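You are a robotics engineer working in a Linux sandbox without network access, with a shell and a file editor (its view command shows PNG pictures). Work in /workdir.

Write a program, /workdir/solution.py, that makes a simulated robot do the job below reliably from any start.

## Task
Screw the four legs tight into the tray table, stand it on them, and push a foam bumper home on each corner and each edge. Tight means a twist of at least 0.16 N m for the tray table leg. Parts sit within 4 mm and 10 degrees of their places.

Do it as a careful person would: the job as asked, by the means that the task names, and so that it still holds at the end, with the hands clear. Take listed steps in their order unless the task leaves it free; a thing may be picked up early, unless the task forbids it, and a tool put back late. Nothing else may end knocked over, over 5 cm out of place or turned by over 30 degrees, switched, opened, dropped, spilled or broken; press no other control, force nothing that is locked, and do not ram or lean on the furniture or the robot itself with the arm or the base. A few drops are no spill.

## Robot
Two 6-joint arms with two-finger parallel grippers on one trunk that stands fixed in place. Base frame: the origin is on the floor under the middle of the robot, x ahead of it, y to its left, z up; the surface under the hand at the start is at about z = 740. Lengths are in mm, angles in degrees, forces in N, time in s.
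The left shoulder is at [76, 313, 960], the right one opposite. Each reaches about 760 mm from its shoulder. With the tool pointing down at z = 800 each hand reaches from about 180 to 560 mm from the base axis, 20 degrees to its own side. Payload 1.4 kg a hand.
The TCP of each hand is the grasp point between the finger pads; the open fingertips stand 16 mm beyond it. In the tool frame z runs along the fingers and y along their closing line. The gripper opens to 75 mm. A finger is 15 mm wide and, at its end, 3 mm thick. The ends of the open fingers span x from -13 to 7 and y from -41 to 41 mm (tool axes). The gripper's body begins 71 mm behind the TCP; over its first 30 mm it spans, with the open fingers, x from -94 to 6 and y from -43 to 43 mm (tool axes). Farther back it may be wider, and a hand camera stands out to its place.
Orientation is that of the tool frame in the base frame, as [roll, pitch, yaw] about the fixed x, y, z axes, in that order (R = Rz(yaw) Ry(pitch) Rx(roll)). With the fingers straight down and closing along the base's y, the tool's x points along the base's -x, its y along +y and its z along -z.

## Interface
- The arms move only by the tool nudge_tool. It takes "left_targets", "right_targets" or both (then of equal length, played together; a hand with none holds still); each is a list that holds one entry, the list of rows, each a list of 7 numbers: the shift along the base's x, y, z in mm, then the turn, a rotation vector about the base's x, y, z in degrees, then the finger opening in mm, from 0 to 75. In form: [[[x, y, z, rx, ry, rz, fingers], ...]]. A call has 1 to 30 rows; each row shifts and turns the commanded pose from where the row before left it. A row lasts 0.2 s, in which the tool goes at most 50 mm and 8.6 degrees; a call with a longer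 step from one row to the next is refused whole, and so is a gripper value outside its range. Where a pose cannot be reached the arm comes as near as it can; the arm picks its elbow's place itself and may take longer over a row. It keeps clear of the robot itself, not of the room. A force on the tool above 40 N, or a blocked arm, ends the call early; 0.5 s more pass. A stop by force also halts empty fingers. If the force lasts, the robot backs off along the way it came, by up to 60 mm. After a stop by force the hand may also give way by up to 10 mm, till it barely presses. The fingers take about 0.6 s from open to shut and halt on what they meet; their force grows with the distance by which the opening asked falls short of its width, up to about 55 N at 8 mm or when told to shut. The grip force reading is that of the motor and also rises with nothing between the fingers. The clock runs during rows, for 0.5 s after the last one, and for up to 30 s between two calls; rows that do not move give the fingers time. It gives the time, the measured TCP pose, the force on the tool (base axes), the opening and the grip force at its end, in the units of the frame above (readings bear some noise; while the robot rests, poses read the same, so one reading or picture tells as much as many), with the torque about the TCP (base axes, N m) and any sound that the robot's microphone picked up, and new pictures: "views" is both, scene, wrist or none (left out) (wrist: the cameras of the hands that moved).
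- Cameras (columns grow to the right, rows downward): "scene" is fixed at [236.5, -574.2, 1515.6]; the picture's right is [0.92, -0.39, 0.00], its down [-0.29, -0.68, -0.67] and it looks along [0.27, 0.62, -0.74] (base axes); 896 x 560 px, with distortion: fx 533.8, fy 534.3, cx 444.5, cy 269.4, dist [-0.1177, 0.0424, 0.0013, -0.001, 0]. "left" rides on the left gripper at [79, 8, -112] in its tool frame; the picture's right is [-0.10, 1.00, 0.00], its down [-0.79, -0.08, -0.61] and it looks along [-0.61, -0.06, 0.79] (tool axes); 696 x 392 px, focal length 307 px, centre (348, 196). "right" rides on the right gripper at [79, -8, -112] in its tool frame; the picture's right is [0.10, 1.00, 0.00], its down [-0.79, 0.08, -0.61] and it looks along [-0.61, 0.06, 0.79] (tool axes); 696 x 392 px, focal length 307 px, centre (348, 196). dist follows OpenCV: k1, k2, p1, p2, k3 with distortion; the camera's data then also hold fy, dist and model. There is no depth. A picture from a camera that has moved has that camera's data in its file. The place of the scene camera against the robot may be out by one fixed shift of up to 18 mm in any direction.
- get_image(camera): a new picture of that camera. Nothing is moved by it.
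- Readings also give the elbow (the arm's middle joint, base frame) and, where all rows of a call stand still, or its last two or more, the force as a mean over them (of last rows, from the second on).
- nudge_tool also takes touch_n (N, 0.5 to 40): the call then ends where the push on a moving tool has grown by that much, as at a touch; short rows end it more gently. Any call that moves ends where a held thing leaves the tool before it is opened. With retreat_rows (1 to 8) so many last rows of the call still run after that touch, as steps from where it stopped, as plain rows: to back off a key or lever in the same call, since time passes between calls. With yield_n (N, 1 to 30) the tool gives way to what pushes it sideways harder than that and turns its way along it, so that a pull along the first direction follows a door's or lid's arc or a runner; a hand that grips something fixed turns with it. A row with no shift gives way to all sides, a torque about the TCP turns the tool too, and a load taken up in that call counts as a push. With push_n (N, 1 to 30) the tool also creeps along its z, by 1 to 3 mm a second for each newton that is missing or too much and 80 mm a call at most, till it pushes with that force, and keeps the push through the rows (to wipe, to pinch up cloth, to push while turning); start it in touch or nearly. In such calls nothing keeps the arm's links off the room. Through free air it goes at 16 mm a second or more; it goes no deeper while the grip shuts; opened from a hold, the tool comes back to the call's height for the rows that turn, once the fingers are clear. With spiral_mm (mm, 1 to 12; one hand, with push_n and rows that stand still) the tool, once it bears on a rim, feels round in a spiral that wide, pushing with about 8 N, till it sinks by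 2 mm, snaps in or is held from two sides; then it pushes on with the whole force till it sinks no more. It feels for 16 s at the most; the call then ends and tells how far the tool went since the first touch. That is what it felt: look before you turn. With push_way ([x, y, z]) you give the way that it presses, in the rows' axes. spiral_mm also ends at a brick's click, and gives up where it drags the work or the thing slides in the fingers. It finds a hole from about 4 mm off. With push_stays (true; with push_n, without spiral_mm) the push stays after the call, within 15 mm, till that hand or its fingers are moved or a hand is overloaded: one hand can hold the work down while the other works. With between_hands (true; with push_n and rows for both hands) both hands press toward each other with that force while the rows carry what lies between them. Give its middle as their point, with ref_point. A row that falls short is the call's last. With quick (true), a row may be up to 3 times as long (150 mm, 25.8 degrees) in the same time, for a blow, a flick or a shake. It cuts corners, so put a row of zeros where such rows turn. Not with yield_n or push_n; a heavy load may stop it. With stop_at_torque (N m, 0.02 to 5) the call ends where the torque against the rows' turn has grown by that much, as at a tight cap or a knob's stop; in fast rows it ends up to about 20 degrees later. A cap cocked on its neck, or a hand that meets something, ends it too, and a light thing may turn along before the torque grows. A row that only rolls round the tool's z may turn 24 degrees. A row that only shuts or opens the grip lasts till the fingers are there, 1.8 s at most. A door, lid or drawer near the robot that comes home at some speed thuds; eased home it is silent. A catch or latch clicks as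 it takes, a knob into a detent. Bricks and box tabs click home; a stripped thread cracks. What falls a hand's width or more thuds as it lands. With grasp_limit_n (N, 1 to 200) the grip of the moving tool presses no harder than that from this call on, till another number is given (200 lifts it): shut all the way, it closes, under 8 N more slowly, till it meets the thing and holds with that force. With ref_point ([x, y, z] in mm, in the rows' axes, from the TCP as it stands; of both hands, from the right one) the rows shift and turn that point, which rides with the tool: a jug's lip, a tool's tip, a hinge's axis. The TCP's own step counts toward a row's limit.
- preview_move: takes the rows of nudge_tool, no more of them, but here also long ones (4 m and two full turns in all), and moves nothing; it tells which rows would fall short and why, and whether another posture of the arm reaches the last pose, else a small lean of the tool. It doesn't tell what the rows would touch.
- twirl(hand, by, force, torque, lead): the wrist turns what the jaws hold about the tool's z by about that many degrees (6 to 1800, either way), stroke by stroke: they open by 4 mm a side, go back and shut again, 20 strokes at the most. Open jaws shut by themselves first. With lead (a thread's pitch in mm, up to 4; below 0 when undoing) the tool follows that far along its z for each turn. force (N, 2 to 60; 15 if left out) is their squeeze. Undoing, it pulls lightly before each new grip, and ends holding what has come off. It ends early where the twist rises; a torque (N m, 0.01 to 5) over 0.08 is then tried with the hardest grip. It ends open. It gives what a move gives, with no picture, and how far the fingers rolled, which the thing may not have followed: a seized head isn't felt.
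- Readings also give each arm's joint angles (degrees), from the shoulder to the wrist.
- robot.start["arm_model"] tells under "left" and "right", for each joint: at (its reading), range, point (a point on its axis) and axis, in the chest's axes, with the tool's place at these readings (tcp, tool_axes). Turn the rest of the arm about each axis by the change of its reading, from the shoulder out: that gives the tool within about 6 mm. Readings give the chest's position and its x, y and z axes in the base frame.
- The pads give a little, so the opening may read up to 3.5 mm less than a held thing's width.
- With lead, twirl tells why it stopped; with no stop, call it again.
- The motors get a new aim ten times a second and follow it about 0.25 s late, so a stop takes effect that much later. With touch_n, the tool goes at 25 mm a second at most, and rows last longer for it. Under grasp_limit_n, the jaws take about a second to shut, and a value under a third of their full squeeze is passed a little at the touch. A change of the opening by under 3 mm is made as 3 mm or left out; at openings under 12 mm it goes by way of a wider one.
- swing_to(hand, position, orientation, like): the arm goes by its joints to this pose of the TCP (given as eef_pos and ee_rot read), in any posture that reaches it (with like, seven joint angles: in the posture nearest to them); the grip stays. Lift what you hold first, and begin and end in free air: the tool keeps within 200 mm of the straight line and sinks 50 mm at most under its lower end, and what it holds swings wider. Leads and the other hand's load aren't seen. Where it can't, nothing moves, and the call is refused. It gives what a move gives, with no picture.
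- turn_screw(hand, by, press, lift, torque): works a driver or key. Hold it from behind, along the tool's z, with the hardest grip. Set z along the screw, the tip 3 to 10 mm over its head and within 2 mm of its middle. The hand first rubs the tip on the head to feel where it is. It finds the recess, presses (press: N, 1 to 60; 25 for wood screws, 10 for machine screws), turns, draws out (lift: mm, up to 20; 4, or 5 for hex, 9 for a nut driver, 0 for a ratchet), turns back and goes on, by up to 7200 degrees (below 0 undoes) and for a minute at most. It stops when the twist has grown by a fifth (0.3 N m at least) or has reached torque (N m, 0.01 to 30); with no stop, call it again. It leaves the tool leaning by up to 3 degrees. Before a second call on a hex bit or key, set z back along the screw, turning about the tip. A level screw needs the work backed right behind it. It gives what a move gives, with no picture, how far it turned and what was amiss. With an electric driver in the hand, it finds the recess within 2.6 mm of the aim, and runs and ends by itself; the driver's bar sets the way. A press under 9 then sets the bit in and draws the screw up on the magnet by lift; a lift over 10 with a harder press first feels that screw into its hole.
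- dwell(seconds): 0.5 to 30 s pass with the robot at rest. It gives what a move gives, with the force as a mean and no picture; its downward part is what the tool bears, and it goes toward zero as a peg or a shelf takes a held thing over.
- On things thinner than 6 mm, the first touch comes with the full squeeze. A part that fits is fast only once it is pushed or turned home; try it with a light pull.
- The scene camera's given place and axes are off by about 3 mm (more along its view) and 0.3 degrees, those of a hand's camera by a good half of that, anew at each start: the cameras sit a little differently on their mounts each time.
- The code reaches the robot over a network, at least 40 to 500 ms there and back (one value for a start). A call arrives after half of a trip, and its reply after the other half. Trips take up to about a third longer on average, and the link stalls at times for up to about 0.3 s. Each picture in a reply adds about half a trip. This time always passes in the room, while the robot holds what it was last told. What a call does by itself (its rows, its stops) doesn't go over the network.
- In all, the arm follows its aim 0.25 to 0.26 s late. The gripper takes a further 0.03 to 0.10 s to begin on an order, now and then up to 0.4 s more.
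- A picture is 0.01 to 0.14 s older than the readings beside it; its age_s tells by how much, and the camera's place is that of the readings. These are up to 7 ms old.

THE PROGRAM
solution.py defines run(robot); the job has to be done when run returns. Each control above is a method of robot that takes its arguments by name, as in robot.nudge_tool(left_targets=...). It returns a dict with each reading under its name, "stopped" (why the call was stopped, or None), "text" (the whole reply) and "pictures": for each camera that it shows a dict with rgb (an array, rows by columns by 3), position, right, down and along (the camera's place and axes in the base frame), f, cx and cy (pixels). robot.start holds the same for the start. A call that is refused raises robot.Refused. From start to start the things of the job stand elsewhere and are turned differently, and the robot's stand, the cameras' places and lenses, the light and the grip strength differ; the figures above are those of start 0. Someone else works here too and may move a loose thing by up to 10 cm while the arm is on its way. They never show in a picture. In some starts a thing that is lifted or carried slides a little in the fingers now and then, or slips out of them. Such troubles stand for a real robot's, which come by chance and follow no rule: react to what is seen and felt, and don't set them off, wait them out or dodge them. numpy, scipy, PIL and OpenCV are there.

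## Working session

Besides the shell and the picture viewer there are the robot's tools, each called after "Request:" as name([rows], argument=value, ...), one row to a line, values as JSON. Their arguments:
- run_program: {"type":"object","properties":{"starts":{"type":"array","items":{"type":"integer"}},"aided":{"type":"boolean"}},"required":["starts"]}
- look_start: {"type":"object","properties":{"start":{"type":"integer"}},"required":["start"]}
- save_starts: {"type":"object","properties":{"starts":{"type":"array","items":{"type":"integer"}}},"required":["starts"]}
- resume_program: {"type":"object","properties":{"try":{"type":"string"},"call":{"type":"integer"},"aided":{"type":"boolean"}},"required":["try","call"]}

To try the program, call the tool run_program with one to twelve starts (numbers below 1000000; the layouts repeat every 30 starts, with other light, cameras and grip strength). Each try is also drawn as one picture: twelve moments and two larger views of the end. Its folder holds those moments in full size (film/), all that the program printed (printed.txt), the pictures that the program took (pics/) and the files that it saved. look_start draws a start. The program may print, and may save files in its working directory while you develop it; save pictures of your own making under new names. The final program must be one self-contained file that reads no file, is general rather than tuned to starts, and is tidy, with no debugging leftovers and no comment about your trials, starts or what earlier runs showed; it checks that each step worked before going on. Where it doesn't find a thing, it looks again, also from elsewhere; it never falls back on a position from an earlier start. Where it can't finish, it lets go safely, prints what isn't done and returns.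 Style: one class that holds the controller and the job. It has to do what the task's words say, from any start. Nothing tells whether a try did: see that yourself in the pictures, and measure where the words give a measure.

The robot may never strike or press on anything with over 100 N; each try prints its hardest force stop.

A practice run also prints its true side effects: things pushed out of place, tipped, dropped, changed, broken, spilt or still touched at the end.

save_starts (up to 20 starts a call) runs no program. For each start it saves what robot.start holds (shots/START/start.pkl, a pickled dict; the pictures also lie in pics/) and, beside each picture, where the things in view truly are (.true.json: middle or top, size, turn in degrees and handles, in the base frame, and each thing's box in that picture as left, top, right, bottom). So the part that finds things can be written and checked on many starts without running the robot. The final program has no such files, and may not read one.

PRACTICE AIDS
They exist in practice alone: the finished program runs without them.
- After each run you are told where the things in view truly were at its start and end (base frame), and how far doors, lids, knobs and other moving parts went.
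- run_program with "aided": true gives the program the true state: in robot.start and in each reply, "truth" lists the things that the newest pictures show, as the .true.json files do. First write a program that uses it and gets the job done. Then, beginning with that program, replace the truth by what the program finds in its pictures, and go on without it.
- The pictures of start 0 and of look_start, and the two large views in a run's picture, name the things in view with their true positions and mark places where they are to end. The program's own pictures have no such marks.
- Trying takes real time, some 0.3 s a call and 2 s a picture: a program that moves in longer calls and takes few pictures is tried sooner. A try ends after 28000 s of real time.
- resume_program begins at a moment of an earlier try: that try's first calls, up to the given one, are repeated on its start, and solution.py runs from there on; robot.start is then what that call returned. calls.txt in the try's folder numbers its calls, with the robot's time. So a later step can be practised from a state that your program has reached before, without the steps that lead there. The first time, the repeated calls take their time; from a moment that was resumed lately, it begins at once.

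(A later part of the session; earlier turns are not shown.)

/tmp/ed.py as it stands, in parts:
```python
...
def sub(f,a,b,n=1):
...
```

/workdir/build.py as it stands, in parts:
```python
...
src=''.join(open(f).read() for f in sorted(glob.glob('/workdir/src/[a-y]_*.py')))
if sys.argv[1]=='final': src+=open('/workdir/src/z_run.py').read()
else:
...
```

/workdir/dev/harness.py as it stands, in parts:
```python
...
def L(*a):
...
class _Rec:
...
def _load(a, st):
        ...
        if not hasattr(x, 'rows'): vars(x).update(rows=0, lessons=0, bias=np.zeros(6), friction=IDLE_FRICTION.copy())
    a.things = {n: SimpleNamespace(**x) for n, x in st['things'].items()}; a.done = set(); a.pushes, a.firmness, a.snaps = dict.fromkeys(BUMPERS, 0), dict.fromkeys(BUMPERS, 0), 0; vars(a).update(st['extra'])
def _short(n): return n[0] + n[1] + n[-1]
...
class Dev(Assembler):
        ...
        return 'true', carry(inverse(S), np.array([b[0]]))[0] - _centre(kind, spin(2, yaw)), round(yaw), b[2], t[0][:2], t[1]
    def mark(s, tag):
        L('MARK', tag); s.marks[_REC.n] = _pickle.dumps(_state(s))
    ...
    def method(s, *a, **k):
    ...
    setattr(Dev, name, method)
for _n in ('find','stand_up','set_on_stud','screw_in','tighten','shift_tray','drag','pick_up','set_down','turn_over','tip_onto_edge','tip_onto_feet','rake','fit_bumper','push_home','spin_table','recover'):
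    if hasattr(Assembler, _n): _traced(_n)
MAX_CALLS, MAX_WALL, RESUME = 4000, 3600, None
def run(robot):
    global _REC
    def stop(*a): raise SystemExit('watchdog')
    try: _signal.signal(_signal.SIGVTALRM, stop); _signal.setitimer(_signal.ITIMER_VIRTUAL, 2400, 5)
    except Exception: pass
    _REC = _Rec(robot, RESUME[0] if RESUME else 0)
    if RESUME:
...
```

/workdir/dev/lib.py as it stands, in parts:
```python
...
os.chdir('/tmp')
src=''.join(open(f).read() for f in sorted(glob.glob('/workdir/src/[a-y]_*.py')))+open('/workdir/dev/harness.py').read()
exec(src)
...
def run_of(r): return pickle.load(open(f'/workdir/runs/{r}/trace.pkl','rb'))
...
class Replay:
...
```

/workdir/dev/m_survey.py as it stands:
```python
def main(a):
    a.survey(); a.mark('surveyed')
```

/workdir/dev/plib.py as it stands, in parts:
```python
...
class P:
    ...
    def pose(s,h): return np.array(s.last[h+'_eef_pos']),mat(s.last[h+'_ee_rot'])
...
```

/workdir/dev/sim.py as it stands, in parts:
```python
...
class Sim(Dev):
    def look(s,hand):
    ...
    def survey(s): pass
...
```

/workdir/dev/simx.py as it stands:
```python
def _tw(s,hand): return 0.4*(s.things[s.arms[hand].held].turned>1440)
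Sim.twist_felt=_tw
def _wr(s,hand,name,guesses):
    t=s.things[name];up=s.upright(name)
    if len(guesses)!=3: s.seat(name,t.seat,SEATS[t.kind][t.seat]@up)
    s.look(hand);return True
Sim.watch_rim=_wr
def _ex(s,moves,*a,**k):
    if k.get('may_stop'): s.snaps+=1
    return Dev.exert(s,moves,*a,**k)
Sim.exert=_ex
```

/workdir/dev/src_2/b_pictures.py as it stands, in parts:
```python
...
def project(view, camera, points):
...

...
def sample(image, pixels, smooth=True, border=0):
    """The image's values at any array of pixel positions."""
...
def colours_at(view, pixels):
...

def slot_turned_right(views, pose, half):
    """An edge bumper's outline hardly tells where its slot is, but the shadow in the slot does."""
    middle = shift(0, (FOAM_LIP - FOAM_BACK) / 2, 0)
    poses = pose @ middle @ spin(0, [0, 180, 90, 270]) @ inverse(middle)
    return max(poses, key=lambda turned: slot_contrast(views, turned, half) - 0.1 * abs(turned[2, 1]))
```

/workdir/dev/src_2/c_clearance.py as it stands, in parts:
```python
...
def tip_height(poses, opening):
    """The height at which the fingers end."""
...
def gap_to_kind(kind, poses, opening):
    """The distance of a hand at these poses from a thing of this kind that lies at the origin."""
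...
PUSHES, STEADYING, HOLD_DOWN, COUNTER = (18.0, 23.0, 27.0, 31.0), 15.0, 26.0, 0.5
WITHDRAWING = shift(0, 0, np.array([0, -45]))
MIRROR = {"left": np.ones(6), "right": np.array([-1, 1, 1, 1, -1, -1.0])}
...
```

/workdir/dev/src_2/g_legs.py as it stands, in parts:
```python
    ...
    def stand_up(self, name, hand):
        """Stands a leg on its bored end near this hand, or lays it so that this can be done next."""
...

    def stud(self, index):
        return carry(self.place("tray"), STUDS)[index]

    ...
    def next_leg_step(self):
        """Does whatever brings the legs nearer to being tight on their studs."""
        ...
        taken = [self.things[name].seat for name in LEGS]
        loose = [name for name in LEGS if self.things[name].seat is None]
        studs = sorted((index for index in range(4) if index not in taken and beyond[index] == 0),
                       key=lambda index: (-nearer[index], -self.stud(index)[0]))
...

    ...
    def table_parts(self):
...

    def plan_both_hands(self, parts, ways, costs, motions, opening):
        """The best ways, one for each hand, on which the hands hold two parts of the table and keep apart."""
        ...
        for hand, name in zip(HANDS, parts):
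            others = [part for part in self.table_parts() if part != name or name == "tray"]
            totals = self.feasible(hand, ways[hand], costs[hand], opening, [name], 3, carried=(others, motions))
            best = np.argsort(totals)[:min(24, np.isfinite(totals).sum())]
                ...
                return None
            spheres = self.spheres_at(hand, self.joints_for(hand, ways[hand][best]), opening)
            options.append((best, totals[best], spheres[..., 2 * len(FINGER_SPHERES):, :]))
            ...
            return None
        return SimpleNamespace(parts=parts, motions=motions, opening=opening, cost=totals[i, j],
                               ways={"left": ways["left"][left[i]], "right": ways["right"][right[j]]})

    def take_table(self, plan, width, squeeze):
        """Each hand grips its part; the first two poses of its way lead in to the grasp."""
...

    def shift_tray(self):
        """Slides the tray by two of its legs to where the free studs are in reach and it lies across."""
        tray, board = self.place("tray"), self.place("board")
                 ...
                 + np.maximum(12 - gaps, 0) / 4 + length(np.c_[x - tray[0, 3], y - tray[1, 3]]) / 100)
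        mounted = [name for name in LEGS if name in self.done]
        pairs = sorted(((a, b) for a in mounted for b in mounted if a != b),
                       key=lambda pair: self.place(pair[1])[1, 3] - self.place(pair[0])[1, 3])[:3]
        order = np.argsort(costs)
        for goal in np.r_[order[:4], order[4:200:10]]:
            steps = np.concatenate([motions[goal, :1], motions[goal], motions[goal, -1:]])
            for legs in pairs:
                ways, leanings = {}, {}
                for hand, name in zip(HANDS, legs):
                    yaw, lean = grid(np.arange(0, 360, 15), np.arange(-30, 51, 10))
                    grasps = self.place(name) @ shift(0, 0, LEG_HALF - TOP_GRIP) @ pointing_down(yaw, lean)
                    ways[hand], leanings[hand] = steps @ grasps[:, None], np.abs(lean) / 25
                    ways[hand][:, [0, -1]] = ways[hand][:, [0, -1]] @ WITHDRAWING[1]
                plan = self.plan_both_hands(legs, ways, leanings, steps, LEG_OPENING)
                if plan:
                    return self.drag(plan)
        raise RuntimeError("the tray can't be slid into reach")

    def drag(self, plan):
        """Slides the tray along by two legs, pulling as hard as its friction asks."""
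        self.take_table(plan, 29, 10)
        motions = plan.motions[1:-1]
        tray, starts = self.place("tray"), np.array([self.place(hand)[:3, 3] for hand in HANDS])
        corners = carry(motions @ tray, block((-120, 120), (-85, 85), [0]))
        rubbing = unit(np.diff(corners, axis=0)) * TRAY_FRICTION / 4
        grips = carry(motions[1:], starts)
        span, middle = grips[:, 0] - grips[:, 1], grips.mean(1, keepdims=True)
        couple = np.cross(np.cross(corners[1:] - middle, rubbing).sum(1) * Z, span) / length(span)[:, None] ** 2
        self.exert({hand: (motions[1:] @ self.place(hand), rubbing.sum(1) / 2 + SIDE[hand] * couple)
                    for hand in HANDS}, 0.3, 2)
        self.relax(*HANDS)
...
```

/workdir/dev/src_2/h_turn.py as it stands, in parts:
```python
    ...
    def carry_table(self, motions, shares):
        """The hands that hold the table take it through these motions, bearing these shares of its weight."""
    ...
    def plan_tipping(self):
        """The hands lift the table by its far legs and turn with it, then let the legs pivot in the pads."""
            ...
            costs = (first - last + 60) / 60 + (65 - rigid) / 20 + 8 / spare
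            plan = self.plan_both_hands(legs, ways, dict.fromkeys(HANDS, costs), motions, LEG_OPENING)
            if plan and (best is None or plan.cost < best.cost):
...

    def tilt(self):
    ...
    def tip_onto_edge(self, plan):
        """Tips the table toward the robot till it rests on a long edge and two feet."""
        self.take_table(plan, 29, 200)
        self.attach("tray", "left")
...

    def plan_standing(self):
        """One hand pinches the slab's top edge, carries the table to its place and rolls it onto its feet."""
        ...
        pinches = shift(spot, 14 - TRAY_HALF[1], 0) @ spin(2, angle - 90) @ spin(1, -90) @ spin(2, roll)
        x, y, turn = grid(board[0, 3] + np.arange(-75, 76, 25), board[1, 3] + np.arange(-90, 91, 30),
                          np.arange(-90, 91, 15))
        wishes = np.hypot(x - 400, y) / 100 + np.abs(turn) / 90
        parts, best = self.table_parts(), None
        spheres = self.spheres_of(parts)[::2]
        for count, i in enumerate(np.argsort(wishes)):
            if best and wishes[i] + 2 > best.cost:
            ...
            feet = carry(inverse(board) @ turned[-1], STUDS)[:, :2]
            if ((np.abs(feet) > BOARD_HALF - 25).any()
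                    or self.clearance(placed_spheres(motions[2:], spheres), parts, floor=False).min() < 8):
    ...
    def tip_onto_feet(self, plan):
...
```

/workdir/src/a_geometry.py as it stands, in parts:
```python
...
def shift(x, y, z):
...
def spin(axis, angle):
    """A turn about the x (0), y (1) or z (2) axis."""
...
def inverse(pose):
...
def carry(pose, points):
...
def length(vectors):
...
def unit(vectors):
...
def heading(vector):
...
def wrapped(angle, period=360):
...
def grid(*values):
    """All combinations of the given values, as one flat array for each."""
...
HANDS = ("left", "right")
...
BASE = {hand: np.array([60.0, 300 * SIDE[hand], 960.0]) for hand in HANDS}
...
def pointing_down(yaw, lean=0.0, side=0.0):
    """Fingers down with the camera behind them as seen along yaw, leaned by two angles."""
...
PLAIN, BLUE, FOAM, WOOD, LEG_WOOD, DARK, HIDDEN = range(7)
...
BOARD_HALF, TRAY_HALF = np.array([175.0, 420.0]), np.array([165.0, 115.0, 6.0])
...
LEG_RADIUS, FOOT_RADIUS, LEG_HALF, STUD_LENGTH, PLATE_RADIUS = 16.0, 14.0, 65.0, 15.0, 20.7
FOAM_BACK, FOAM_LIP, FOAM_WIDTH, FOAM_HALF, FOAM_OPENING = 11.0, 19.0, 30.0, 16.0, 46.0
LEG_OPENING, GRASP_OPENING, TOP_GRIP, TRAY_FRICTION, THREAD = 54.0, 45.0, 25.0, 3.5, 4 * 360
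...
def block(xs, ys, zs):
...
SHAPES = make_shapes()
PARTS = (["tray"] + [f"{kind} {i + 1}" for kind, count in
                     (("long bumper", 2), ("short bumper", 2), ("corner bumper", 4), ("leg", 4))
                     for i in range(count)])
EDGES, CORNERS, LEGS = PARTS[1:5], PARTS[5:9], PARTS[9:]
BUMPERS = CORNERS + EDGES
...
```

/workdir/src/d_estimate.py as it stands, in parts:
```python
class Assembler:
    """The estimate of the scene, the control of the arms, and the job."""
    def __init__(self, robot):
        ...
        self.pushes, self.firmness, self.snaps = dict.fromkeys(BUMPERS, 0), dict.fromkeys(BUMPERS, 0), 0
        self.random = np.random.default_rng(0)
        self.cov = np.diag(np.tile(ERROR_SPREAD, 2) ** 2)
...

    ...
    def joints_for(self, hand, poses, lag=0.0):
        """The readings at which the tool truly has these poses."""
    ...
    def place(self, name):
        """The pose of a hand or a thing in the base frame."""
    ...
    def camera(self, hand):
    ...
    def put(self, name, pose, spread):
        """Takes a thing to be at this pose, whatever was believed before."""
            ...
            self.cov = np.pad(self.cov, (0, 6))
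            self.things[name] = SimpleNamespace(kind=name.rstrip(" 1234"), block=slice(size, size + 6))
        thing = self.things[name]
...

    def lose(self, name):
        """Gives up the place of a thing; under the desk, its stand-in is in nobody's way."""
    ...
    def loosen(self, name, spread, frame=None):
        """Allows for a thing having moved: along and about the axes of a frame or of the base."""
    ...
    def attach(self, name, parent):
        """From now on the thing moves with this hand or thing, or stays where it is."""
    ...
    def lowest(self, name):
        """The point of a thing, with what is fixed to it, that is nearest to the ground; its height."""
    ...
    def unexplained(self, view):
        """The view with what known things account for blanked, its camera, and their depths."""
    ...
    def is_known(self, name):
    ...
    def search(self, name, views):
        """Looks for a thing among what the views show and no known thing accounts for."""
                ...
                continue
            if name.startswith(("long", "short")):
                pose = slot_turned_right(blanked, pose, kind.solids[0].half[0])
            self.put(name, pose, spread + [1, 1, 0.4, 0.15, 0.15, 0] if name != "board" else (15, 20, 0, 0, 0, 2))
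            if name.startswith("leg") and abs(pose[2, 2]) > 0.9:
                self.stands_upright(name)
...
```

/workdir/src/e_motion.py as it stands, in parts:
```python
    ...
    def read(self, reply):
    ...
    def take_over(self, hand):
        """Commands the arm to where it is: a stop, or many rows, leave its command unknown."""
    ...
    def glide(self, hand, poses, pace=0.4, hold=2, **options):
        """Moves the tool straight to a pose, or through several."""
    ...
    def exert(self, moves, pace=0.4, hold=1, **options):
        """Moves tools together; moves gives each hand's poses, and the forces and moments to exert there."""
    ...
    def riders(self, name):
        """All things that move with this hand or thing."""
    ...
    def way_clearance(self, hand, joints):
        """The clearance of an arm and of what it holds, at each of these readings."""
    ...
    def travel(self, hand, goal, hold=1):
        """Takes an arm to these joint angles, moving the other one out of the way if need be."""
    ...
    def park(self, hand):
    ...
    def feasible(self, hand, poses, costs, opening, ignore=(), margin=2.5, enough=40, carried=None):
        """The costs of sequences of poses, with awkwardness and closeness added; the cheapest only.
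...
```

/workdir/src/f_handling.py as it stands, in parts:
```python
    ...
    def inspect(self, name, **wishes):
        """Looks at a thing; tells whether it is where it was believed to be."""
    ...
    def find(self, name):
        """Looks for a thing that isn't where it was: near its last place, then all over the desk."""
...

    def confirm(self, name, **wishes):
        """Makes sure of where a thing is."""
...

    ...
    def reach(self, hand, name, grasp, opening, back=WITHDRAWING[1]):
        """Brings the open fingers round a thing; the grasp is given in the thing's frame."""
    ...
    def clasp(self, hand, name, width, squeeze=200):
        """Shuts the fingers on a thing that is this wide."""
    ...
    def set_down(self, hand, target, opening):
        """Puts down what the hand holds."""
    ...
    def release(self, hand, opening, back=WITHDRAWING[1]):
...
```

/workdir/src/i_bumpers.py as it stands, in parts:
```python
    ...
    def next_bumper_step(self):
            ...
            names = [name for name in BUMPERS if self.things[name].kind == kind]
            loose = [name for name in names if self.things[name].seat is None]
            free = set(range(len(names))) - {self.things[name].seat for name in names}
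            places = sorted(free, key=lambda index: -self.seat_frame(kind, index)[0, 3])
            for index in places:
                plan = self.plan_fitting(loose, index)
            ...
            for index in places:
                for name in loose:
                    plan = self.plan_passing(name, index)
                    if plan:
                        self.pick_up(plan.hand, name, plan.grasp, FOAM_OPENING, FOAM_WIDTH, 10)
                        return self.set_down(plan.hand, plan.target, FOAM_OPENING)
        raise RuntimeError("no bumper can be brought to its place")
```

```bash
cd /workdir; cat > /tmp/t.py <<'EOF'
exec(open('/workdir/dev/sim.py').read().split("if __name__")[0])
def sc(views,pose,half,least=0.45):
    out=[]
    for view in views:
        x=np.linspace(-.85,.85,15)*half
        points=carry(pose,block(x,[FOAM_LIP-2],np.arange(-15,15.1,2.5))).reshape(15,-1,3);mid=points[:,6]
        pixels,sight=project(view,view.camera,points),view.camera[:3,3]-mid
        hidden=sample(view.depths,(pixels-1.5)/4,smooth=False)<((points-view.camera[:3,3])@view.camera[:3,2]-12)
        seen=(unit(sight)@pose[:3,1]>least)&~hidden[:,3:].any(1)&(colours_at(view,pixels)==FOAM).any(1)&(colours_at(view,pixels)!=HIDDEN).all(1)
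        if seen.sum()>4:
            light=np.median(np.log(sample(view.light,pixels[seen])+4),0)
            dips=[min(light[:i].max(),light[i+1:].max())-light[i] for i in range(3,11)]
            out.append(f"{max(dips):.2f}@{np.median(unit(sight)@pose[:3,1]):.2f}/{np.median(length(sight)):.0f}")
    return out
for i in (2,7,9,0,4,5):
    _REC=_Rec(Replay(f'052_start{i}'));a=Dev(_REC);print(i);a.survey()
    for n in EDGES:
        a.things[n].lost=True;B=[a.unexplained(v) for v in a.views];a.things[n].lost=False
        p=a.place(n);m=shift(0,4,0);q=p@m@spin(0,180)@inverse(m);h=SHAPES[a.things[n].kind].solids[0].half[0]
        if p[1,1]<0:p,q=q,p
        print('  ',n,'slot',sc(B,p,h,.25),'back',sc(B,q,h,.25))
EOF
timeout 550 python3 /tmp/t.py
```

```text
2
   long bumper 1 slot ['0.67@0.75/622'] back ['-0.04@0.62/384']
   long bumper 2 slot [] back ['0.00@0.52/349']
   short bumper 1 slot ['0.29@0.31/462', '0.04@0.27/476', '1.20@0.70/323'] back ['0.01@0.31/356']
   short bumper 2 slot ['0.04@0.32/520', '0.10@0.32/423'] back []
7
   long bumper 1 slot [] back ['-0.03@0.45/365']
   long bumper 2 slot ['0.61@0.73/633'] back ['-0.04@0.58/397']
   short bumper 1 slot ['0.22@0.32/483', '0.04@0.31/479'] back ['0.06@0.25/383']
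   short bumper 2 slot ['0.10@0.30/508', '0.04@0.31/412'] back ['-0.04@0.30/315']
9
   long bumper 1 slot [] back ['-0.03@0.45/395']
   long bumper 2 slot ['0.62@0.72/650'] back ['-0.03@0.57/427']
   short bumper 1 slot ['0.03@0.29/497', '0.02@0.27/417'] back ['-0.01@0.34/334']
   short bumper 2 slot ['0.18@0.30/522', '0.00@0.31/485', '0.97@0.70/342'] back ['-0.02@0.26/422']
0
   long bumper 1 slot ['0.70@0.65/589'] back []
   long bumper 2 slot ['0.75@0.69/630'] back ['-0.04@0.62/443']
   short bumper 1 slot [] back ['-0.06@0.57/373']
   short bumper 2 slot [] back ['-0.03@0.43/453']
4
   long bumper 1 slot ['0.65@0.62/531'] back ['-0.06@0.30/427']
   long bumper 2 slot ['0.67@0.69/570'] back ['-0.06@0.67/459']
   short bumper 1 slot ['0.60@0.75/593'] back ['-0.05@0.65/394']
   short bumper 2 slot ['0.75@0.69/645'] back []
5
   long bumper 1 slot ['0.62@0.69/543'] back []
   long bumper 2 slot ['0.46@0.74/587'] back ['-0.04@0.65/413']
   short bumper 1 slot [] back ['-0.06@0.63/359']
   short bumper 2 slot [] back ['-0.03@0.51/404']
```

```bash
cd /workdir; cat > /tmp/e2.py <<'EOF'
exec(open('/workdir/dev/ed.py').read())
B='src/b_pictures.py'
method(B,'.slot_contrast','''
def slot_shadow(views, pose, half):
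    """How deep a shadow runs along an edge bumper's slot side; middling where no view shows that side."""
    points = carry(pose, block(np.linspace(-0.85, 0.85, 15) * half, [FOAM_LIP - 2], np.linspace(-15, 15, 13)))
    points, depths = points.reshape(15, -1, 3), []
    for view in views:
        pixels, sight = project(view, view.camera, points), view.camera[:3, 3] - points
        hidden = sample(view.depths, (pixels - 1.5) / 4, smooth=False) < -sight @ view.camera[:3, 2] - 12
        colours = colours_at(view, pixels)
        seen = ((unit(sight[:, 6]) @ pose[:3, 1] > 0.42) & ~hidden[:, 3:].any(1)
                & (colours == FOAM).any(1) & (colours != HIDDEN).all(1))
        if seen.sum() > 4:
            light = np.median(np.log(sample(view.light, pixels[seen]) + 4), 0)
            depths.append(max(min(light[:i].max(), light[i + 1:].max()) - light[i] for i in range(3, 11)))
    return np.mean(depths) if depths else 0.2
''')
method(B,'.slot_turned_right','''
def slot_turned_right(views, pose, half):
    """An edge bumper's outline hardly tells where its slot is, but the shadow does; tells how clearly."""
    middle = shift(0, (FOAM_LIP - FOAM_BACK) / 2, 0)
    poses = pose @ middle @ spin(0, [0, 180, 90, 270]) @ inverse(middle)
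    shadows = np.array([slot_shadow(views, turned, half) - 0.1 * abs(turned[2, 1]) for turned in poses])
    best = np.argmax(shadows)
    return poses[best], shadows[best] - shadows[best ^ 1] > 0.17
''')
D='src/d_estimate.py'
sub(D,'''            if name.startswith(("long", "short")):
                pose = slot_turned_right(blanked, pose, kind.solids[0].half[0])
            self.put(name, pose, spread + [1, 1, 0.4, 0.15, 0.15, 0] if name != "board" else (15, 20, 0, 0, 0, 2))
''','''            pose, is_clear = slot_turned_right(blanked, pose, kind.solids[0].half[0]) if name in EDGES else (pose, True)
            self.put(name, pose, spread + [1, 1, 0.4, 0.15, 0.15, 0] if name != "board" else (15, 20, 0, 0, 0, 2))
            self.things[name].is_clear = is_clear
''')
sub(D,'''block=slice(size, size + 6))''','''block=slice(size, size + 6), is_clear=True)''')
sub('dev/harness.py','''a.done = set(); a.pushes''','''[vars(t).setdefault('is_clear', True) for t in a.things.values()]; a.done = set(); a.pushes''')
sub('src/f_handling.py','''    def confirm(self, name, **wishes):''','''    def check_slot(self, name):
        """Looks at an edge bumper from both sides, to tell its slot from its back."""
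        across = unit(np.cross(self.place(name)[:3, 0], Z))
        for side in (1, -1):
            self.inspect(name, facing=unit(side * across + 0.8 * Z))
        self.search(name, self.views[-2:])
        self.things[name].is_clear = True

    def confirm(self, name, **wishes):''')
G='src/g_legs.py'
sub(G,'''        for name in loose:
            self.confirm(name)
            if self.stand_up(name, HANDS[nearer[studs[0]]]):
                return None
        raise RuntimeError("no loose leg is within reach")
''','''        for name in loose:
            self.confirm(name)
            if self.stand_up(name, HANDS[nearer[studs[0]]]):
                return None
        for name in loose:
            if self.rake(name):
                return None
        raise RuntimeError("no loose leg is within reach")
''')
sub(G,'''        loose = [name for name in LEGS if self.things[name].seat is None]
''','''        loose = [name for name in LEGS if self.things[name].seat is None and self.is_known(name)]
''')
sub(G,'''    def stud(self, index):''','''    def rake(self, name):
        """Rolls a leg that lies out of reach toward the robot, under the flat of a finger."""
        leg, plans = self.place(name), []
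        turn, lean, roll, rolled, along = grid(np.arange(-40, 41, 10), (50, 55, 60), (-90, 90),
                                               (15, 25, 35, 45, 55), (-20, 0, 20))
        for hand in HANDS:
            away = unit(np.cross(leg[:3, 2], Z))
            away *= np.sign(away @ (leg[:3, 3] - BASE[hand]))
            tips = leg[:3, 3] + np.outer(along, leg[:3, 2]) + np.outer(rolled, away) + 40 * Z
            poses = shift(*tips.T) @ pointing_down(heading(away) + turn, lean) @ spin(2, roll) @ shift(0, 0, -16)
            for _ in range(6):
                poses = shift(0, 0, -gap_to_kind("leg", inverse(leg) @ poses, 0)) @ poses
            stroke = np.outer(2 * rolled + 10, 0.09 * Z - away)
            ways = np.stack([shift(*share * stroke.T) @ shift(0, 0, up) @ poses for share, up in
                             ((0, 30), (0, 10), (0, 0), (0, 0), (0.5, 0), (1, 0), (1.1, 25))], 1)
            costs = self.feasible(hand, ways, (turn / 25) ** 2 + np.abs(along) / 20 - rolled / 6, 0, [name])
            plans.append((costs.min(), hand, ways[np.argmin(costs)], rolled[np.argmin(costs)] * away))
        cost, hand, way, rolled = min(plans, key=lambda plan: plan[0])
        if not np.isfinite(cost):
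            return False
        self.arms[hand].opening = 0.0
        self.travel(hand, self.joints_for(hand, way[0]), hold=2)
        self.look(hand)
        self.exert({hand: (way[1:], np.outer([0, 0, 1, 1, 1, 0], -2 * Z))}, 0.25, least=np.array([1, 1, 3, 1, 1, 3]))
        self.things[name].pose = shift(*-rolled) @ leg
        self.loosen(name, (12, 5, 1, 0, 0, 5))
        return True

    def stud(self, index):''')
method(G,'take_table','''
    def take_table(self, plan, squeeze):
        """Each hand grips a leg or a stud; the first two poses of its way lead in to the grasp."""
        grasps = {hand: inverse(self.place(name)) @ plan.ways[hand][1] for hand, name in zip(HANDS, plan.parts)}
        for hand, name in zip(HANDS, plan.parts):
            self.reach(hand, name, grasps[hand], LEG_OPENING, inverse(plan.ways[hand][1]) @ plan.ways[hand][0])
            self.clasp(hand, name, 29 if name in LEGS else 8, squeeze)
''')
sub(G,'''    def plan_both_hands(self, parts, ways, costs, motions, opening):''','''    def plan_both_hands(self, parts, ways, costs, motions):''')
sub(G,'''            others = [part for part in self.table_parts() if part != name or name == "tray"]
            totals = self.feasible(hand, ways[hand], costs[hand], opening, [name], 3, carried=(others, motions))''','''            others = [part for part in self.table_parts() if part != name]
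            totals = self.feasible(hand, ways[hand], costs[hand], LEG_OPENING, [name], 3, carried=(others, motions))''')
sub(G,'''ways[hand][best]), opening)''','''ways[hand][best]), LEG_OPENING)''')
sub(G,'''motions=motions, opening=opening, cost''','''motions=motions, cost''')
sub(G,'''self.take_table(plan, 29, 10)''','''self.take_table(plan, 10)''')
sub(G,'''        mounted = [name for name in LEGS if name in self.done]
        pairs = sorted(((a, b) for a in mounted for b in mounted if a != b),
                       key=lambda pair: self.place(pair[1])[1, 3] - self.place(pair[0])[1, 3])[:3]
        order = np.argsort(costs)
        for goal in np.r_[order[:4], order[4:200:10]]:
            steps = np.concatenate([motions[goal, :1], motions[goal], motions[goal, -1:]])
            for legs in pairs:
                ways, leanings = {}, {}
                for hand, name in zip(HANDS, legs):
                    yaw, lean = grid(np.arange(0, 360, 15), np.arange(-30, 51, 10))
                    grasps = self.place(name) @ shift(0, 0, LEG_HALF - TOP_GRIP) @ pointing_down(yaw, lean)
                    ways[hand], leanings[hand] = steps @ grasps[:, None], np.abs(lean) / 25
                    ways[hand][:, [0, -1]] = ways[hand][:, [0, -1]] @ WITHDRAWING[1]
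                plan = self.plan_both_hands(legs, ways, leanings, steps, LEG_OPENING)
                if plan:
                    return self.drag(plan)
''','''        yaw, lean = grid(np.arange(0, 360, 15), np.arange(-30, 51, 10))
        on_leg, on_stud = pointing_down(yaw, lean), pointing_down(yaw, lean) @ shift(-2, 0, -12)
        on_stud = shift(0, 0, 2.5 - tip_height(on_stud, 0)) @ on_stud
        handles = [(name, shift(*self.stud(self.things[name].seat) + (2 * LEG_HALF - TOP_GRIP) * Z) @ on_leg)
                   for name in LEGS if name in self.done]
        handles += [("tray", shift(*self.stud(index)) @ on_stud) for index in free]
        pairs = sorted(((left, right) for left in handles for right in handles if left is not right),
                       key=lambda pair: sum(length((grasps[0, :3, 3] - BASE[hand])[:2]) ** 2
                                            for hand, (_, grasps) in zip(HANDS, pair)))[:4]
        order = np.argsort(costs)
        for goal in np.r_[order[:4], order[4:200:10]]:
            steps = np.concatenate([motions[goal, :1], motions[goal], motions[goal, -1:]])
            for pair in pairs:
                ways = {hand: steps @ grasps[:, None] for hand, (_, grasps) in zip(HANDS, pair)}
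                for way in ways.values():
                    way[:, [0, -1]] = way[:, [0, -1]] @ WITHDRAWING[1]
                plan = self.plan_both_hands([name for name, _ in pair], ways,
                                            dict.fromkeys(HANDS, np.abs(lean) / 25), steps)
                if plan:
                    return self.drag(plan)
''')
sub(G,'''"""Slides the tray by two of its legs to where''','''"""Slides the tray by two legs or studs to where''')
sub(G,'''"""Slides the tray along by two legs, pulling''','''"""Slides the tray along with both hands, pulling''')
H='src/h_turn.py'
sub(H,'self.take_table(plan, 29, 200)','self.take_table(plan, 200)')
sub(H,'dict.fromkeys(HANDS, costs), motions, LEG_OPENING)','dict.fromkeys(HANDS, costs), motions)')
sub(H,'''        x, y, turn = grid(board[0, 3] + np.arange(-75, 76, 25), board[1, 3] + np.arange(-90, 91, 30),
                          np.arange(-90, 91, 15))
        wishes = np.hypot(x - 400, y) / 100 + np.abs(turn) / 90
''','''        x, y, turn = grid(board[0, 3] + np.arange(-87, 60, 12), board[1, 3] + np.arange(-60, 81, 7),
                          wrapped(90 - heading(table[:3, 0]), 180) + np.arange(-20, 21, 10))
        wishes = self.standing_costs(shift(x, y, 0) @ spin(2, heading(table[:3, 0]) + turn))
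''')
sub(H,'''        for count, i in enumerate(np.argsort(wishes)):''','''        for i in np.argsort(wishes)[:300]:''')
sub(H,'BOARD_HALF - 25','BOARD_HALF - 19')
sub(H,'''    def plan_standing(self):''','''    def standing_costs(self, tables):
        """The table should stand across and near, with room beside it to pick the bumpers up."""
        costs = (((tables[:, 0, 3] - 360) / 35) ** 2 + np.abs(tables[:, 1, 3]) / 400
                 + np.abs(wrapped(heading(tables[:, :3, 0]) - 90, 180)) / 8)
        for name in BUMPERS:
            middle = carry(inverse(tables) @ self.place(name), SHAPES[self.things[name].kind].probes).mean(1)
            room = length(np.maximum(np.abs(middle[:, :2]) - TRAY_HALF[:2], 0))
            costs += (np.maximum((54 if name in CORNERS else 76) - room, 0) / 10) ** 2
        return costs

    def plan_standing(self):''')
I='src/i_bumpers.py'
sub(I,'''            loose = [name for name in names if self.things[name].seat is None]
            free = set(range(len(names))) - {self.things[name].seat for name in names}
            places = sorted(free, key=lambda index: -self.seat_frame(kind, index)[0, 3])
''','''            loose = [name for name in names if self.things[name].seat is None and self.is_known(name)]
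            free = set(range(len(names))) - {self.things[name].seat for name in names}
            places = sorted(free, key=lambda index: -self.seat_frame(kind, index)[0, 3]) if loose else []
''')
open('/workdir/src/j_job.py','w').write('''
    # ------------------------------------------------------------------------------------ the job

    def next_step(self):
        """Does the next thing that the state of the table calls for."""
        for name in PARTS:
            if self.things[name].lost and (name == "tray" or self.searches[name] < 3):
                self.searches[name] += 1
                self.find(name)
                self.searches[name] = 0
                return None
        for name in EDGES:
            if self.is_known(name) and not self.things[name].is_clear:
                return self.check_slot(name)
        if not self.done.issuperset(LEGS):
            return self.next_leg_step()
        if self.tilt() < 50:
            plan = self.plan_tipping()
            return self.tip_onto_edge(plan) if plan else self.shift_tray()
        if self.tilt() < 150:
            plan = self.plan_standing()
            if plan is None:
                raise RuntimeError("the table can't be taken onto its feet")
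            return self.tip_onto_feet(plan)
        return self.next_bumper_step()

    def let_go(self):
        """After a mishap, puts back what the hands carry and draws them away."""
        if self.things["tray"].parent:
            try:
                self.carry_table(shift(0, 0, [-self.lowest("tray")[1]]), [0])
            finally:
                self.attach("tray", None)
                self.loosen("tray", (10, 10, 5, 8, 8, 5))
        for hand in sorted(HANDS, key=lambda hand: bool(self.riders(hand))):
            arm, carried = self.arms[hand], self.riders(hand)
            self.take_over(hand)
            if carried and arm.width > 3:
                self.glide(hand, shift(0, 0, 15) @ self.place(hand), may_stop=True)
                self.put_back(hand)
            elif carried:
                self.lose(carried[0])
                arm.held = None
            elif arm.held or self.way_clearance(hand, arm.joints) < 15:
                self.release(hand, min(arm.width + 20, 75) if arm.width > 3 else 0)

    def put_back(self, hand):
        """Puts what the hand carries where it was taken from, or failing that lets it go."""
        name = self.arms[hand].held
        try:
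            self.set_down(hand, self.things[name].origin, FOAM_OPENING)
        except RuntimeError:
            self.lose(name)
            self.release(hand, LEG_OPENING)

    def left_to_do(self):
        missing = [f"the {name} isn't screwed tight" for name in LEGS if name not in self.done]
        missing += ["the table doesn't stand on its legs"] * int("tray" not in self.things or self.tilt() < 170)
        return missing + [f"the {name} isn't pushed home" for name in BUMPERS if name not in self.done]

    def attempt(self, action):
        """Runs an action and tells whether it went without a mishap."""
        try:
            action()
            return True
        except (RuntimeError, self.robot.Refused) as mishap:
            print(f"{action.__name__}: {mishap}")
            return False

    def run(self):
        """Works step by step till all is done, or till too many steps have brought nothing."""
        patience = PATIENCE if self.attempt(self.survey) else 0
        while patience > 0 and self.left_to_do():
            before = len(self.left_to_do())
            patience -= 1
            if not self.attempt(self.next_step):
                patience -= 2
                self.attempt(self.let_go) or self.attempt(self.let_go)
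            if len(self.left_to_do()) < min(before, self.least_left):
                patience, self.least_left = PATIENCE, len(self.left_to_do())
        if "tray" in self.things:
            self.attempt(self.let_go)
            self.attempt(self.withdraw)
        print("Not done: " + "; ".join(self.left_to_do()) if self.left_to_do() else "The table is assembled.")

    def withdraw(self):
        for hand in HANDS:
            self.park(hand)
''')
sub(D,'''        self.random = np''','''        self.searches, self.least_left = dict.fromkeys(PARTS, 0), np.inf
        self.random = np''')
sub('src/c_clearance.py','''WITHDRAWING =''','''PATIENCE = 22
WITHDRAWING =''')
sub('dev/harness.py','''vars(a).update(st['extra'])''','''a.searches, a.least_left = dict.fromkeys(PARTS, 0), np.inf; vars(a).update(st['extra'])''')
sub('dev/harness.py',"'spin_table','recover'","'check_slot','let_go'")
sub('dev/harness.py','''    def mark(s, tag):''','''    def attempt(s, action):
        def logged():
            try: action()
            except (RuntimeError, s.robot.Refused) as e:
                L('MISHAP', e, [f.name for f in _tb.extract_tb(e.__traceback__) if f.name not in ('method', 'logged')][-5:]); raise
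        logged.__name__ = action.__name__
        return super().attempt(logged)
    def mark(s, tag):''')
sub('dev/harness.py','MAX_CALLS, MAX_WALL, RESUME = 4000, 3600, None','MAX_CALLS, MAX_WALL, RESUME = 2500, 7500, None')
open('/workdir/src/z_run.py','w').write('''

def run(robot):
    Assembler(robot).run()
''')
open('/workdir/dev/m_all.py','w').write('''def main(a):
    if RESUME: a.survey = lambda: None
    a.run()
''')
EOF
python3 /tmp/e2.py; cat > /tmp/sv.py <<'EOF'
exec(open('/workdir/dev/lib.py').read())
for i in range(10): open(f'/workdir/dev/sv/sv{i}.pkl','wb').write(run_of(f'052_start{i}')['marks'][12])
EOF
python3 /tmp/sv.py; timeout 500 python3 dev/sim.py m_all 0 -v | cut -c1-170 | grep -v -E "grip|twist|settle|   " | head -120
```

```text
MARK stand_up leg 4 right
  plan leg 4 None
MARK pick_up left leg 4 30
MARK set_down left
MARK stand_up leg 4 right
  plan leg 4 right 4.6 slant 41 at [-1.2  5.2 -4.7] to [384.8  10.9 823.3] [0. 0. 1.]
MARK pick_up right leg 4 30
MARK set_down right
MARK set_on_stud right leg 4 1
MARK pick_up right leg 4 29
  bore [ 0.6 -0.8  9.4] 
  bore [ 0.6 -0.8  1.1] 
MARK screw_in right leg 4
MARK stand_up leg 3 left
  plan leg 3 left 4.0 slant 49 at [ 0.4  4.1 -6.2] to [385.2 110.9 823.3] [0. 0. 1.]
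MARK pick_up left leg 3 30
MARK set_down left
MARK set_on_stud left leg 3 0
MARK pick_up left leg 3 29
  bore [-0.2 -1.2  9.5] 
  bore [-0.2 -1.2  1.1] 
MARK screw_in left leg 3
MARK shift_tray 
MARK drag 
MARK stand_up leg 1 right
  plan leg 1 None
  plan leg 1 left 6.5 slant 91 at [0.5 8.7 3.2] to [486.4 385.5 761. ] [-0. -1. -0.]
MARK pick_up left leg 1 30
MARK set_down left
MARK stand_up leg 1 right
  plan leg 1 left 4.6 slant 47 at [-0.1  5.6 -0.3] to [309.9  36.2 823.3] [0. 0. 1.]
MARK pick_up left leg 1 30
MARK set_down left
MARK set_on_stud right leg 1 2
MARK pick_up right leg 1 29
  bore [ 0.7 -0.9  9.5] 
MARK screw_in right leg 1
MARK stand_up leg 2 left
  plan leg 2 None
  plan leg 2 None
MARK rake leg 2
MARK stand_up leg 2 left
  plan leg 2 None
  plan leg 2 left 7.0 slant 72 at [-4.4 10.5 -3. ] to [435.1  85.7 773.3] [ 0.  1. -0.]
MARK pick_up left leg 2 30
MARK set_down left
MARK stand_up leg 2 left
  plan leg 2 left 4.1 slant 42 at [-2.2  5.9 -2.5] to [385.2 110.9 823.3] [0. 0. 1.]
MARK pick_up left leg 2 30
MARK set_down left
MARK set_on_stud left leg 2 3
MARK pick_up left leg 2 29
  bore [-0.  -1.5  9.8] 
  bore [-0.1 -1.4  1.1] 
MARK screw_in left leg 2
MARK tip_onto_edge 
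carry right p [480.7 -56.8 949.2] q [ 42.3  15.  120.1 -20.4  40.2  17. ] lag [ 0.4  1.1  0.7 -1.2  0.6 -0.2] F [0, 0, 0] [0, 0, 0] w 28
tip left p [417.8 177.5 938.3] q [-28.2  -8.1 136.5  -2.2 -23.7 -15.5] lag [-0.4 -0.4  1.5  3.8  0.1 -0.4] F [0, 0, 0] [0, 0, 0] w 28
MARK tip_onto_feet 
MARK fit_bumper 
MARK pick_up left corner bumper 3 12
MARK entry
MARK push_home corner bumper 3
  pushing corner bumper 3 1 left 2.0 at [-6.1 -6.1  6.3] [-0.1 -0.1 -1. ] slant 0.0 q [ -5.  37.  74.  62.  -7. -49.] hold [356.  88. 904.]
  fitting 0 [478.4 -88.3] None
MARK fit_bumper 
MARK pick_up left corner bumper 2 12
MARK entry
MARK push_home corner bumper 2
  fitting 0 [478.4 -88.3] None
  fitting 3 [248.4 -87.6] None
MARK pick_up left corner bumper 1 10
MARK set_down left
  fitting 0 [478.4 -88.3] corner bumper 1 right 2.7 at [ 4.  37.8  6.3] [ 0.  -0.1 -1. ] q [26. 38. 72. 62.  5. 25.] hold [363.  52. 902.]
MARK fit_bumper 
MARK pick_up right corner bumper 1 12
MARK entry
entered right p [ 442.3 -113.2  889.7] q [25.9 38.5 72.1 62.2  4.4 24.7] lag [ 1.2  1.8  0.3  7.4 -2.8 -0.7] F [0, 0, 0] [0, 0, 0] w 29.0
MARK push_home corner bumper 1
  pushing corner bumper 1 0 right 1.9 at [-8.7 -8.7  5.8] [ 0.2 -0.  -1. ] slant 0.0 q [18. 49. 57. 69. -9. 63.] hold [364.  51. 903.]
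  fitting 3 [248.4 -87.6] None
MARK pick_up left corner bumper 4 10
MARK set_down left
  pushing corner bumper 4 3 None
  pushing corner bumper 4 3 None
  pushing corner bumper 4 3 None
MARK fit_bumper 
MARK pick_up right corner bumper 4 12
MARK entry
MARK push_home corner bumper 4
  fitting 0 [478.9  76.6] long bumper 2 right 4.5 at [0.1 4.  6.4] [ 0.6  0.  -0.8] q [ 37.  54.  49.  45. -21. -33.] hold [354.  56. 902.]
MARK fit_bumper 
MARK pick_up right long bumper 2 12
MARK entry
entered right p [504.4  72.8 889.4] q [ 36.4  54.2  48.5  45.1 -21.2 -33.1] lag [-1.6 -1.2  1.6  6.5  3.2  0.1] F [0, 0, 0] [0, 0, 0] w 29.0
MARK push_home long bumper 2
  pushing long bumper 2 0 right 3.2 at [-37.7 -24.9  -5.9] [ 0.4 -0.2 -0.9] slant 0.05 q [ 32.  55.  50.  49. -12.  31.] hold [354.  56. 902.]
MARK fit_bumper 
MARK pick_up left long bumper 1 12
MARK entry
entered left p [220.4  83.6 889.5] q [-49.1 -18.7 145.3  17.2  15.1  23. ] lag [-0.7  0.6 -2.6 -9.1  0.9 -0.2] F [0, 0, 0] [0, 0, 0] w 29.0
MARK push_home long bumper 1
  fitting 0 [364.5 242. ] None
MARK fit_bumper 
MARK pick_up right short bumper 1 12
MARK entry
MARK push_home short bumper 1
  fitting 0 [364.5 242. ] None
MARK pick_up right short bumper 2 10
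MARK set_down right
MARK fit_bumper 
MARK pick_up left short bumper 2 12
MARK entry
entered left p [393.8 269.5 889. ] q [ -3.4  23.5  96.3  59.5  -1.  -20.2] lag [-1.2 -0.9  2.2  9.1  2.3  0.5] F [0, 0, 0] [0, 0, 0] w 29.0
MARK push_home short bumper 2
MARK let_go 
The table is assembled.
== 0 calls 505 pics 124 t 1255 cpu 42
```

```bash
cd /workdir; cat > dev/simall.sh <<'EOF'
#!/bin/bash
# simall.sh states... : mock of the whole job, short report
cd /workdir; mkdir -p /tmp/sim
printf '%s\n' "$@" | xargs -P 2 -I{} sh -c 'OMP_NUM_THREADS=1 OPENBLAS_NUM_THREADS=1 timeout 280 python3 dev/sim.py m_all {} -v > /tmp/sim/{}.txt 2>&1'
for s in "$@"; do f=/tmp/sim/$s.txt
echo "$(tail -1 $f | cut -c1-80) | rake $(grep -c 'MARK rake' $f) drag $(grep -c 'MARK drag' $f) picks $(grep -c 'MARK pick_up' $f) | $(grep -E '^(Not done|The table)' $f | cut -c1-70) $(grep MISHAP $f | cut -c8-70 | sort | uniq -c | tr '\n' ' ')"
done
EOF
chmod +x dev/simall.sh; timeout 570 dev/simall.sh 1 2 3 4 5 6 7 8 9 12 14 16 17 19 22 25
```

```text
== 1 calls 472 pics 114 t 1192 cpu 40 | rake 0 drag 1 picks 20 | The table is assembled. 
== 2 calls 473 pics 114 t 1184 cpu 34 | rake 0 drag 0 picks 21 | The table is assembled. 
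== 3 calls 486 pics 117 t 1210 cpu 41 | rake 0 drag 1 picks 21 | The table is assembled. 
== 4 calls 497 pics 120 t 1251 cpu 59 | rake 0 drag 1 picks 22 | The table is assembled. 
== 5 calls 449 pics 108 t 1161 cpu 38 | rake 0 drag 0 picks 19 | The table is assembled. 
== 6 calls 486 pics 117 t 1219 cpu 63 | rake 0 drag 1 picks 21 | The table is assembled. 
== 7 calls 468 pics 114 t 1182 cpu 36 | rake 0 drag 0 picks 21 | The table is assembled. 
== 8 calls 492 pics 118 t 1230 cpu 49 | rake 0 drag 1 picks 22 | The table is assembled. 
== 9 calls 515 pics 127 t 1299 cpu 52 | rake 4 drag 1 picks 20 | The table is assembled. 
== 12 calls 494 pics 121 t 1244 cpu 52 | rake 1 drag 1 picks 21 | The table is assembled. 
== 14 calls 482 pics 117 t 1220 cpu 48 | rake 0 drag 1 picks 21 | The table is assembled. 
== 16 calls 479 pics 117 t 1202 cpu 60 | rake 0 drag 0 picks 22 | The table is assembled. 
== 17 calls 488 pics 117 t 1229 cpu 49 | rake 1 drag 1 picks 21 | The table is assembled. 
== 19 calls 490 pics 85 t 991 cpu 31 | rake 0 drag 23 picks 6 | Not done: the leg 1 isn't screwed tight; the table doesn't stand on it 
== 22 calls 458 pics 108 t 1188 cpu 41 | rake 0 drag 0 picks 19 | The table is assembled. 
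== 25 calls 464 pics 115 t 1192 cpu 51 | rake 0 drag 1 picks 19 | The table is assembled. 
```

```bash
cd /workdir; df -h . | tail -1; sed -i 's/RESUME = 2500, 7500, None/RESUME = 1600, 6000, None/' dev/harness.py; python3 build.py m_all
```

```text
/dev/vda        252G  3.2G   79G   4% /
2763 lines
```

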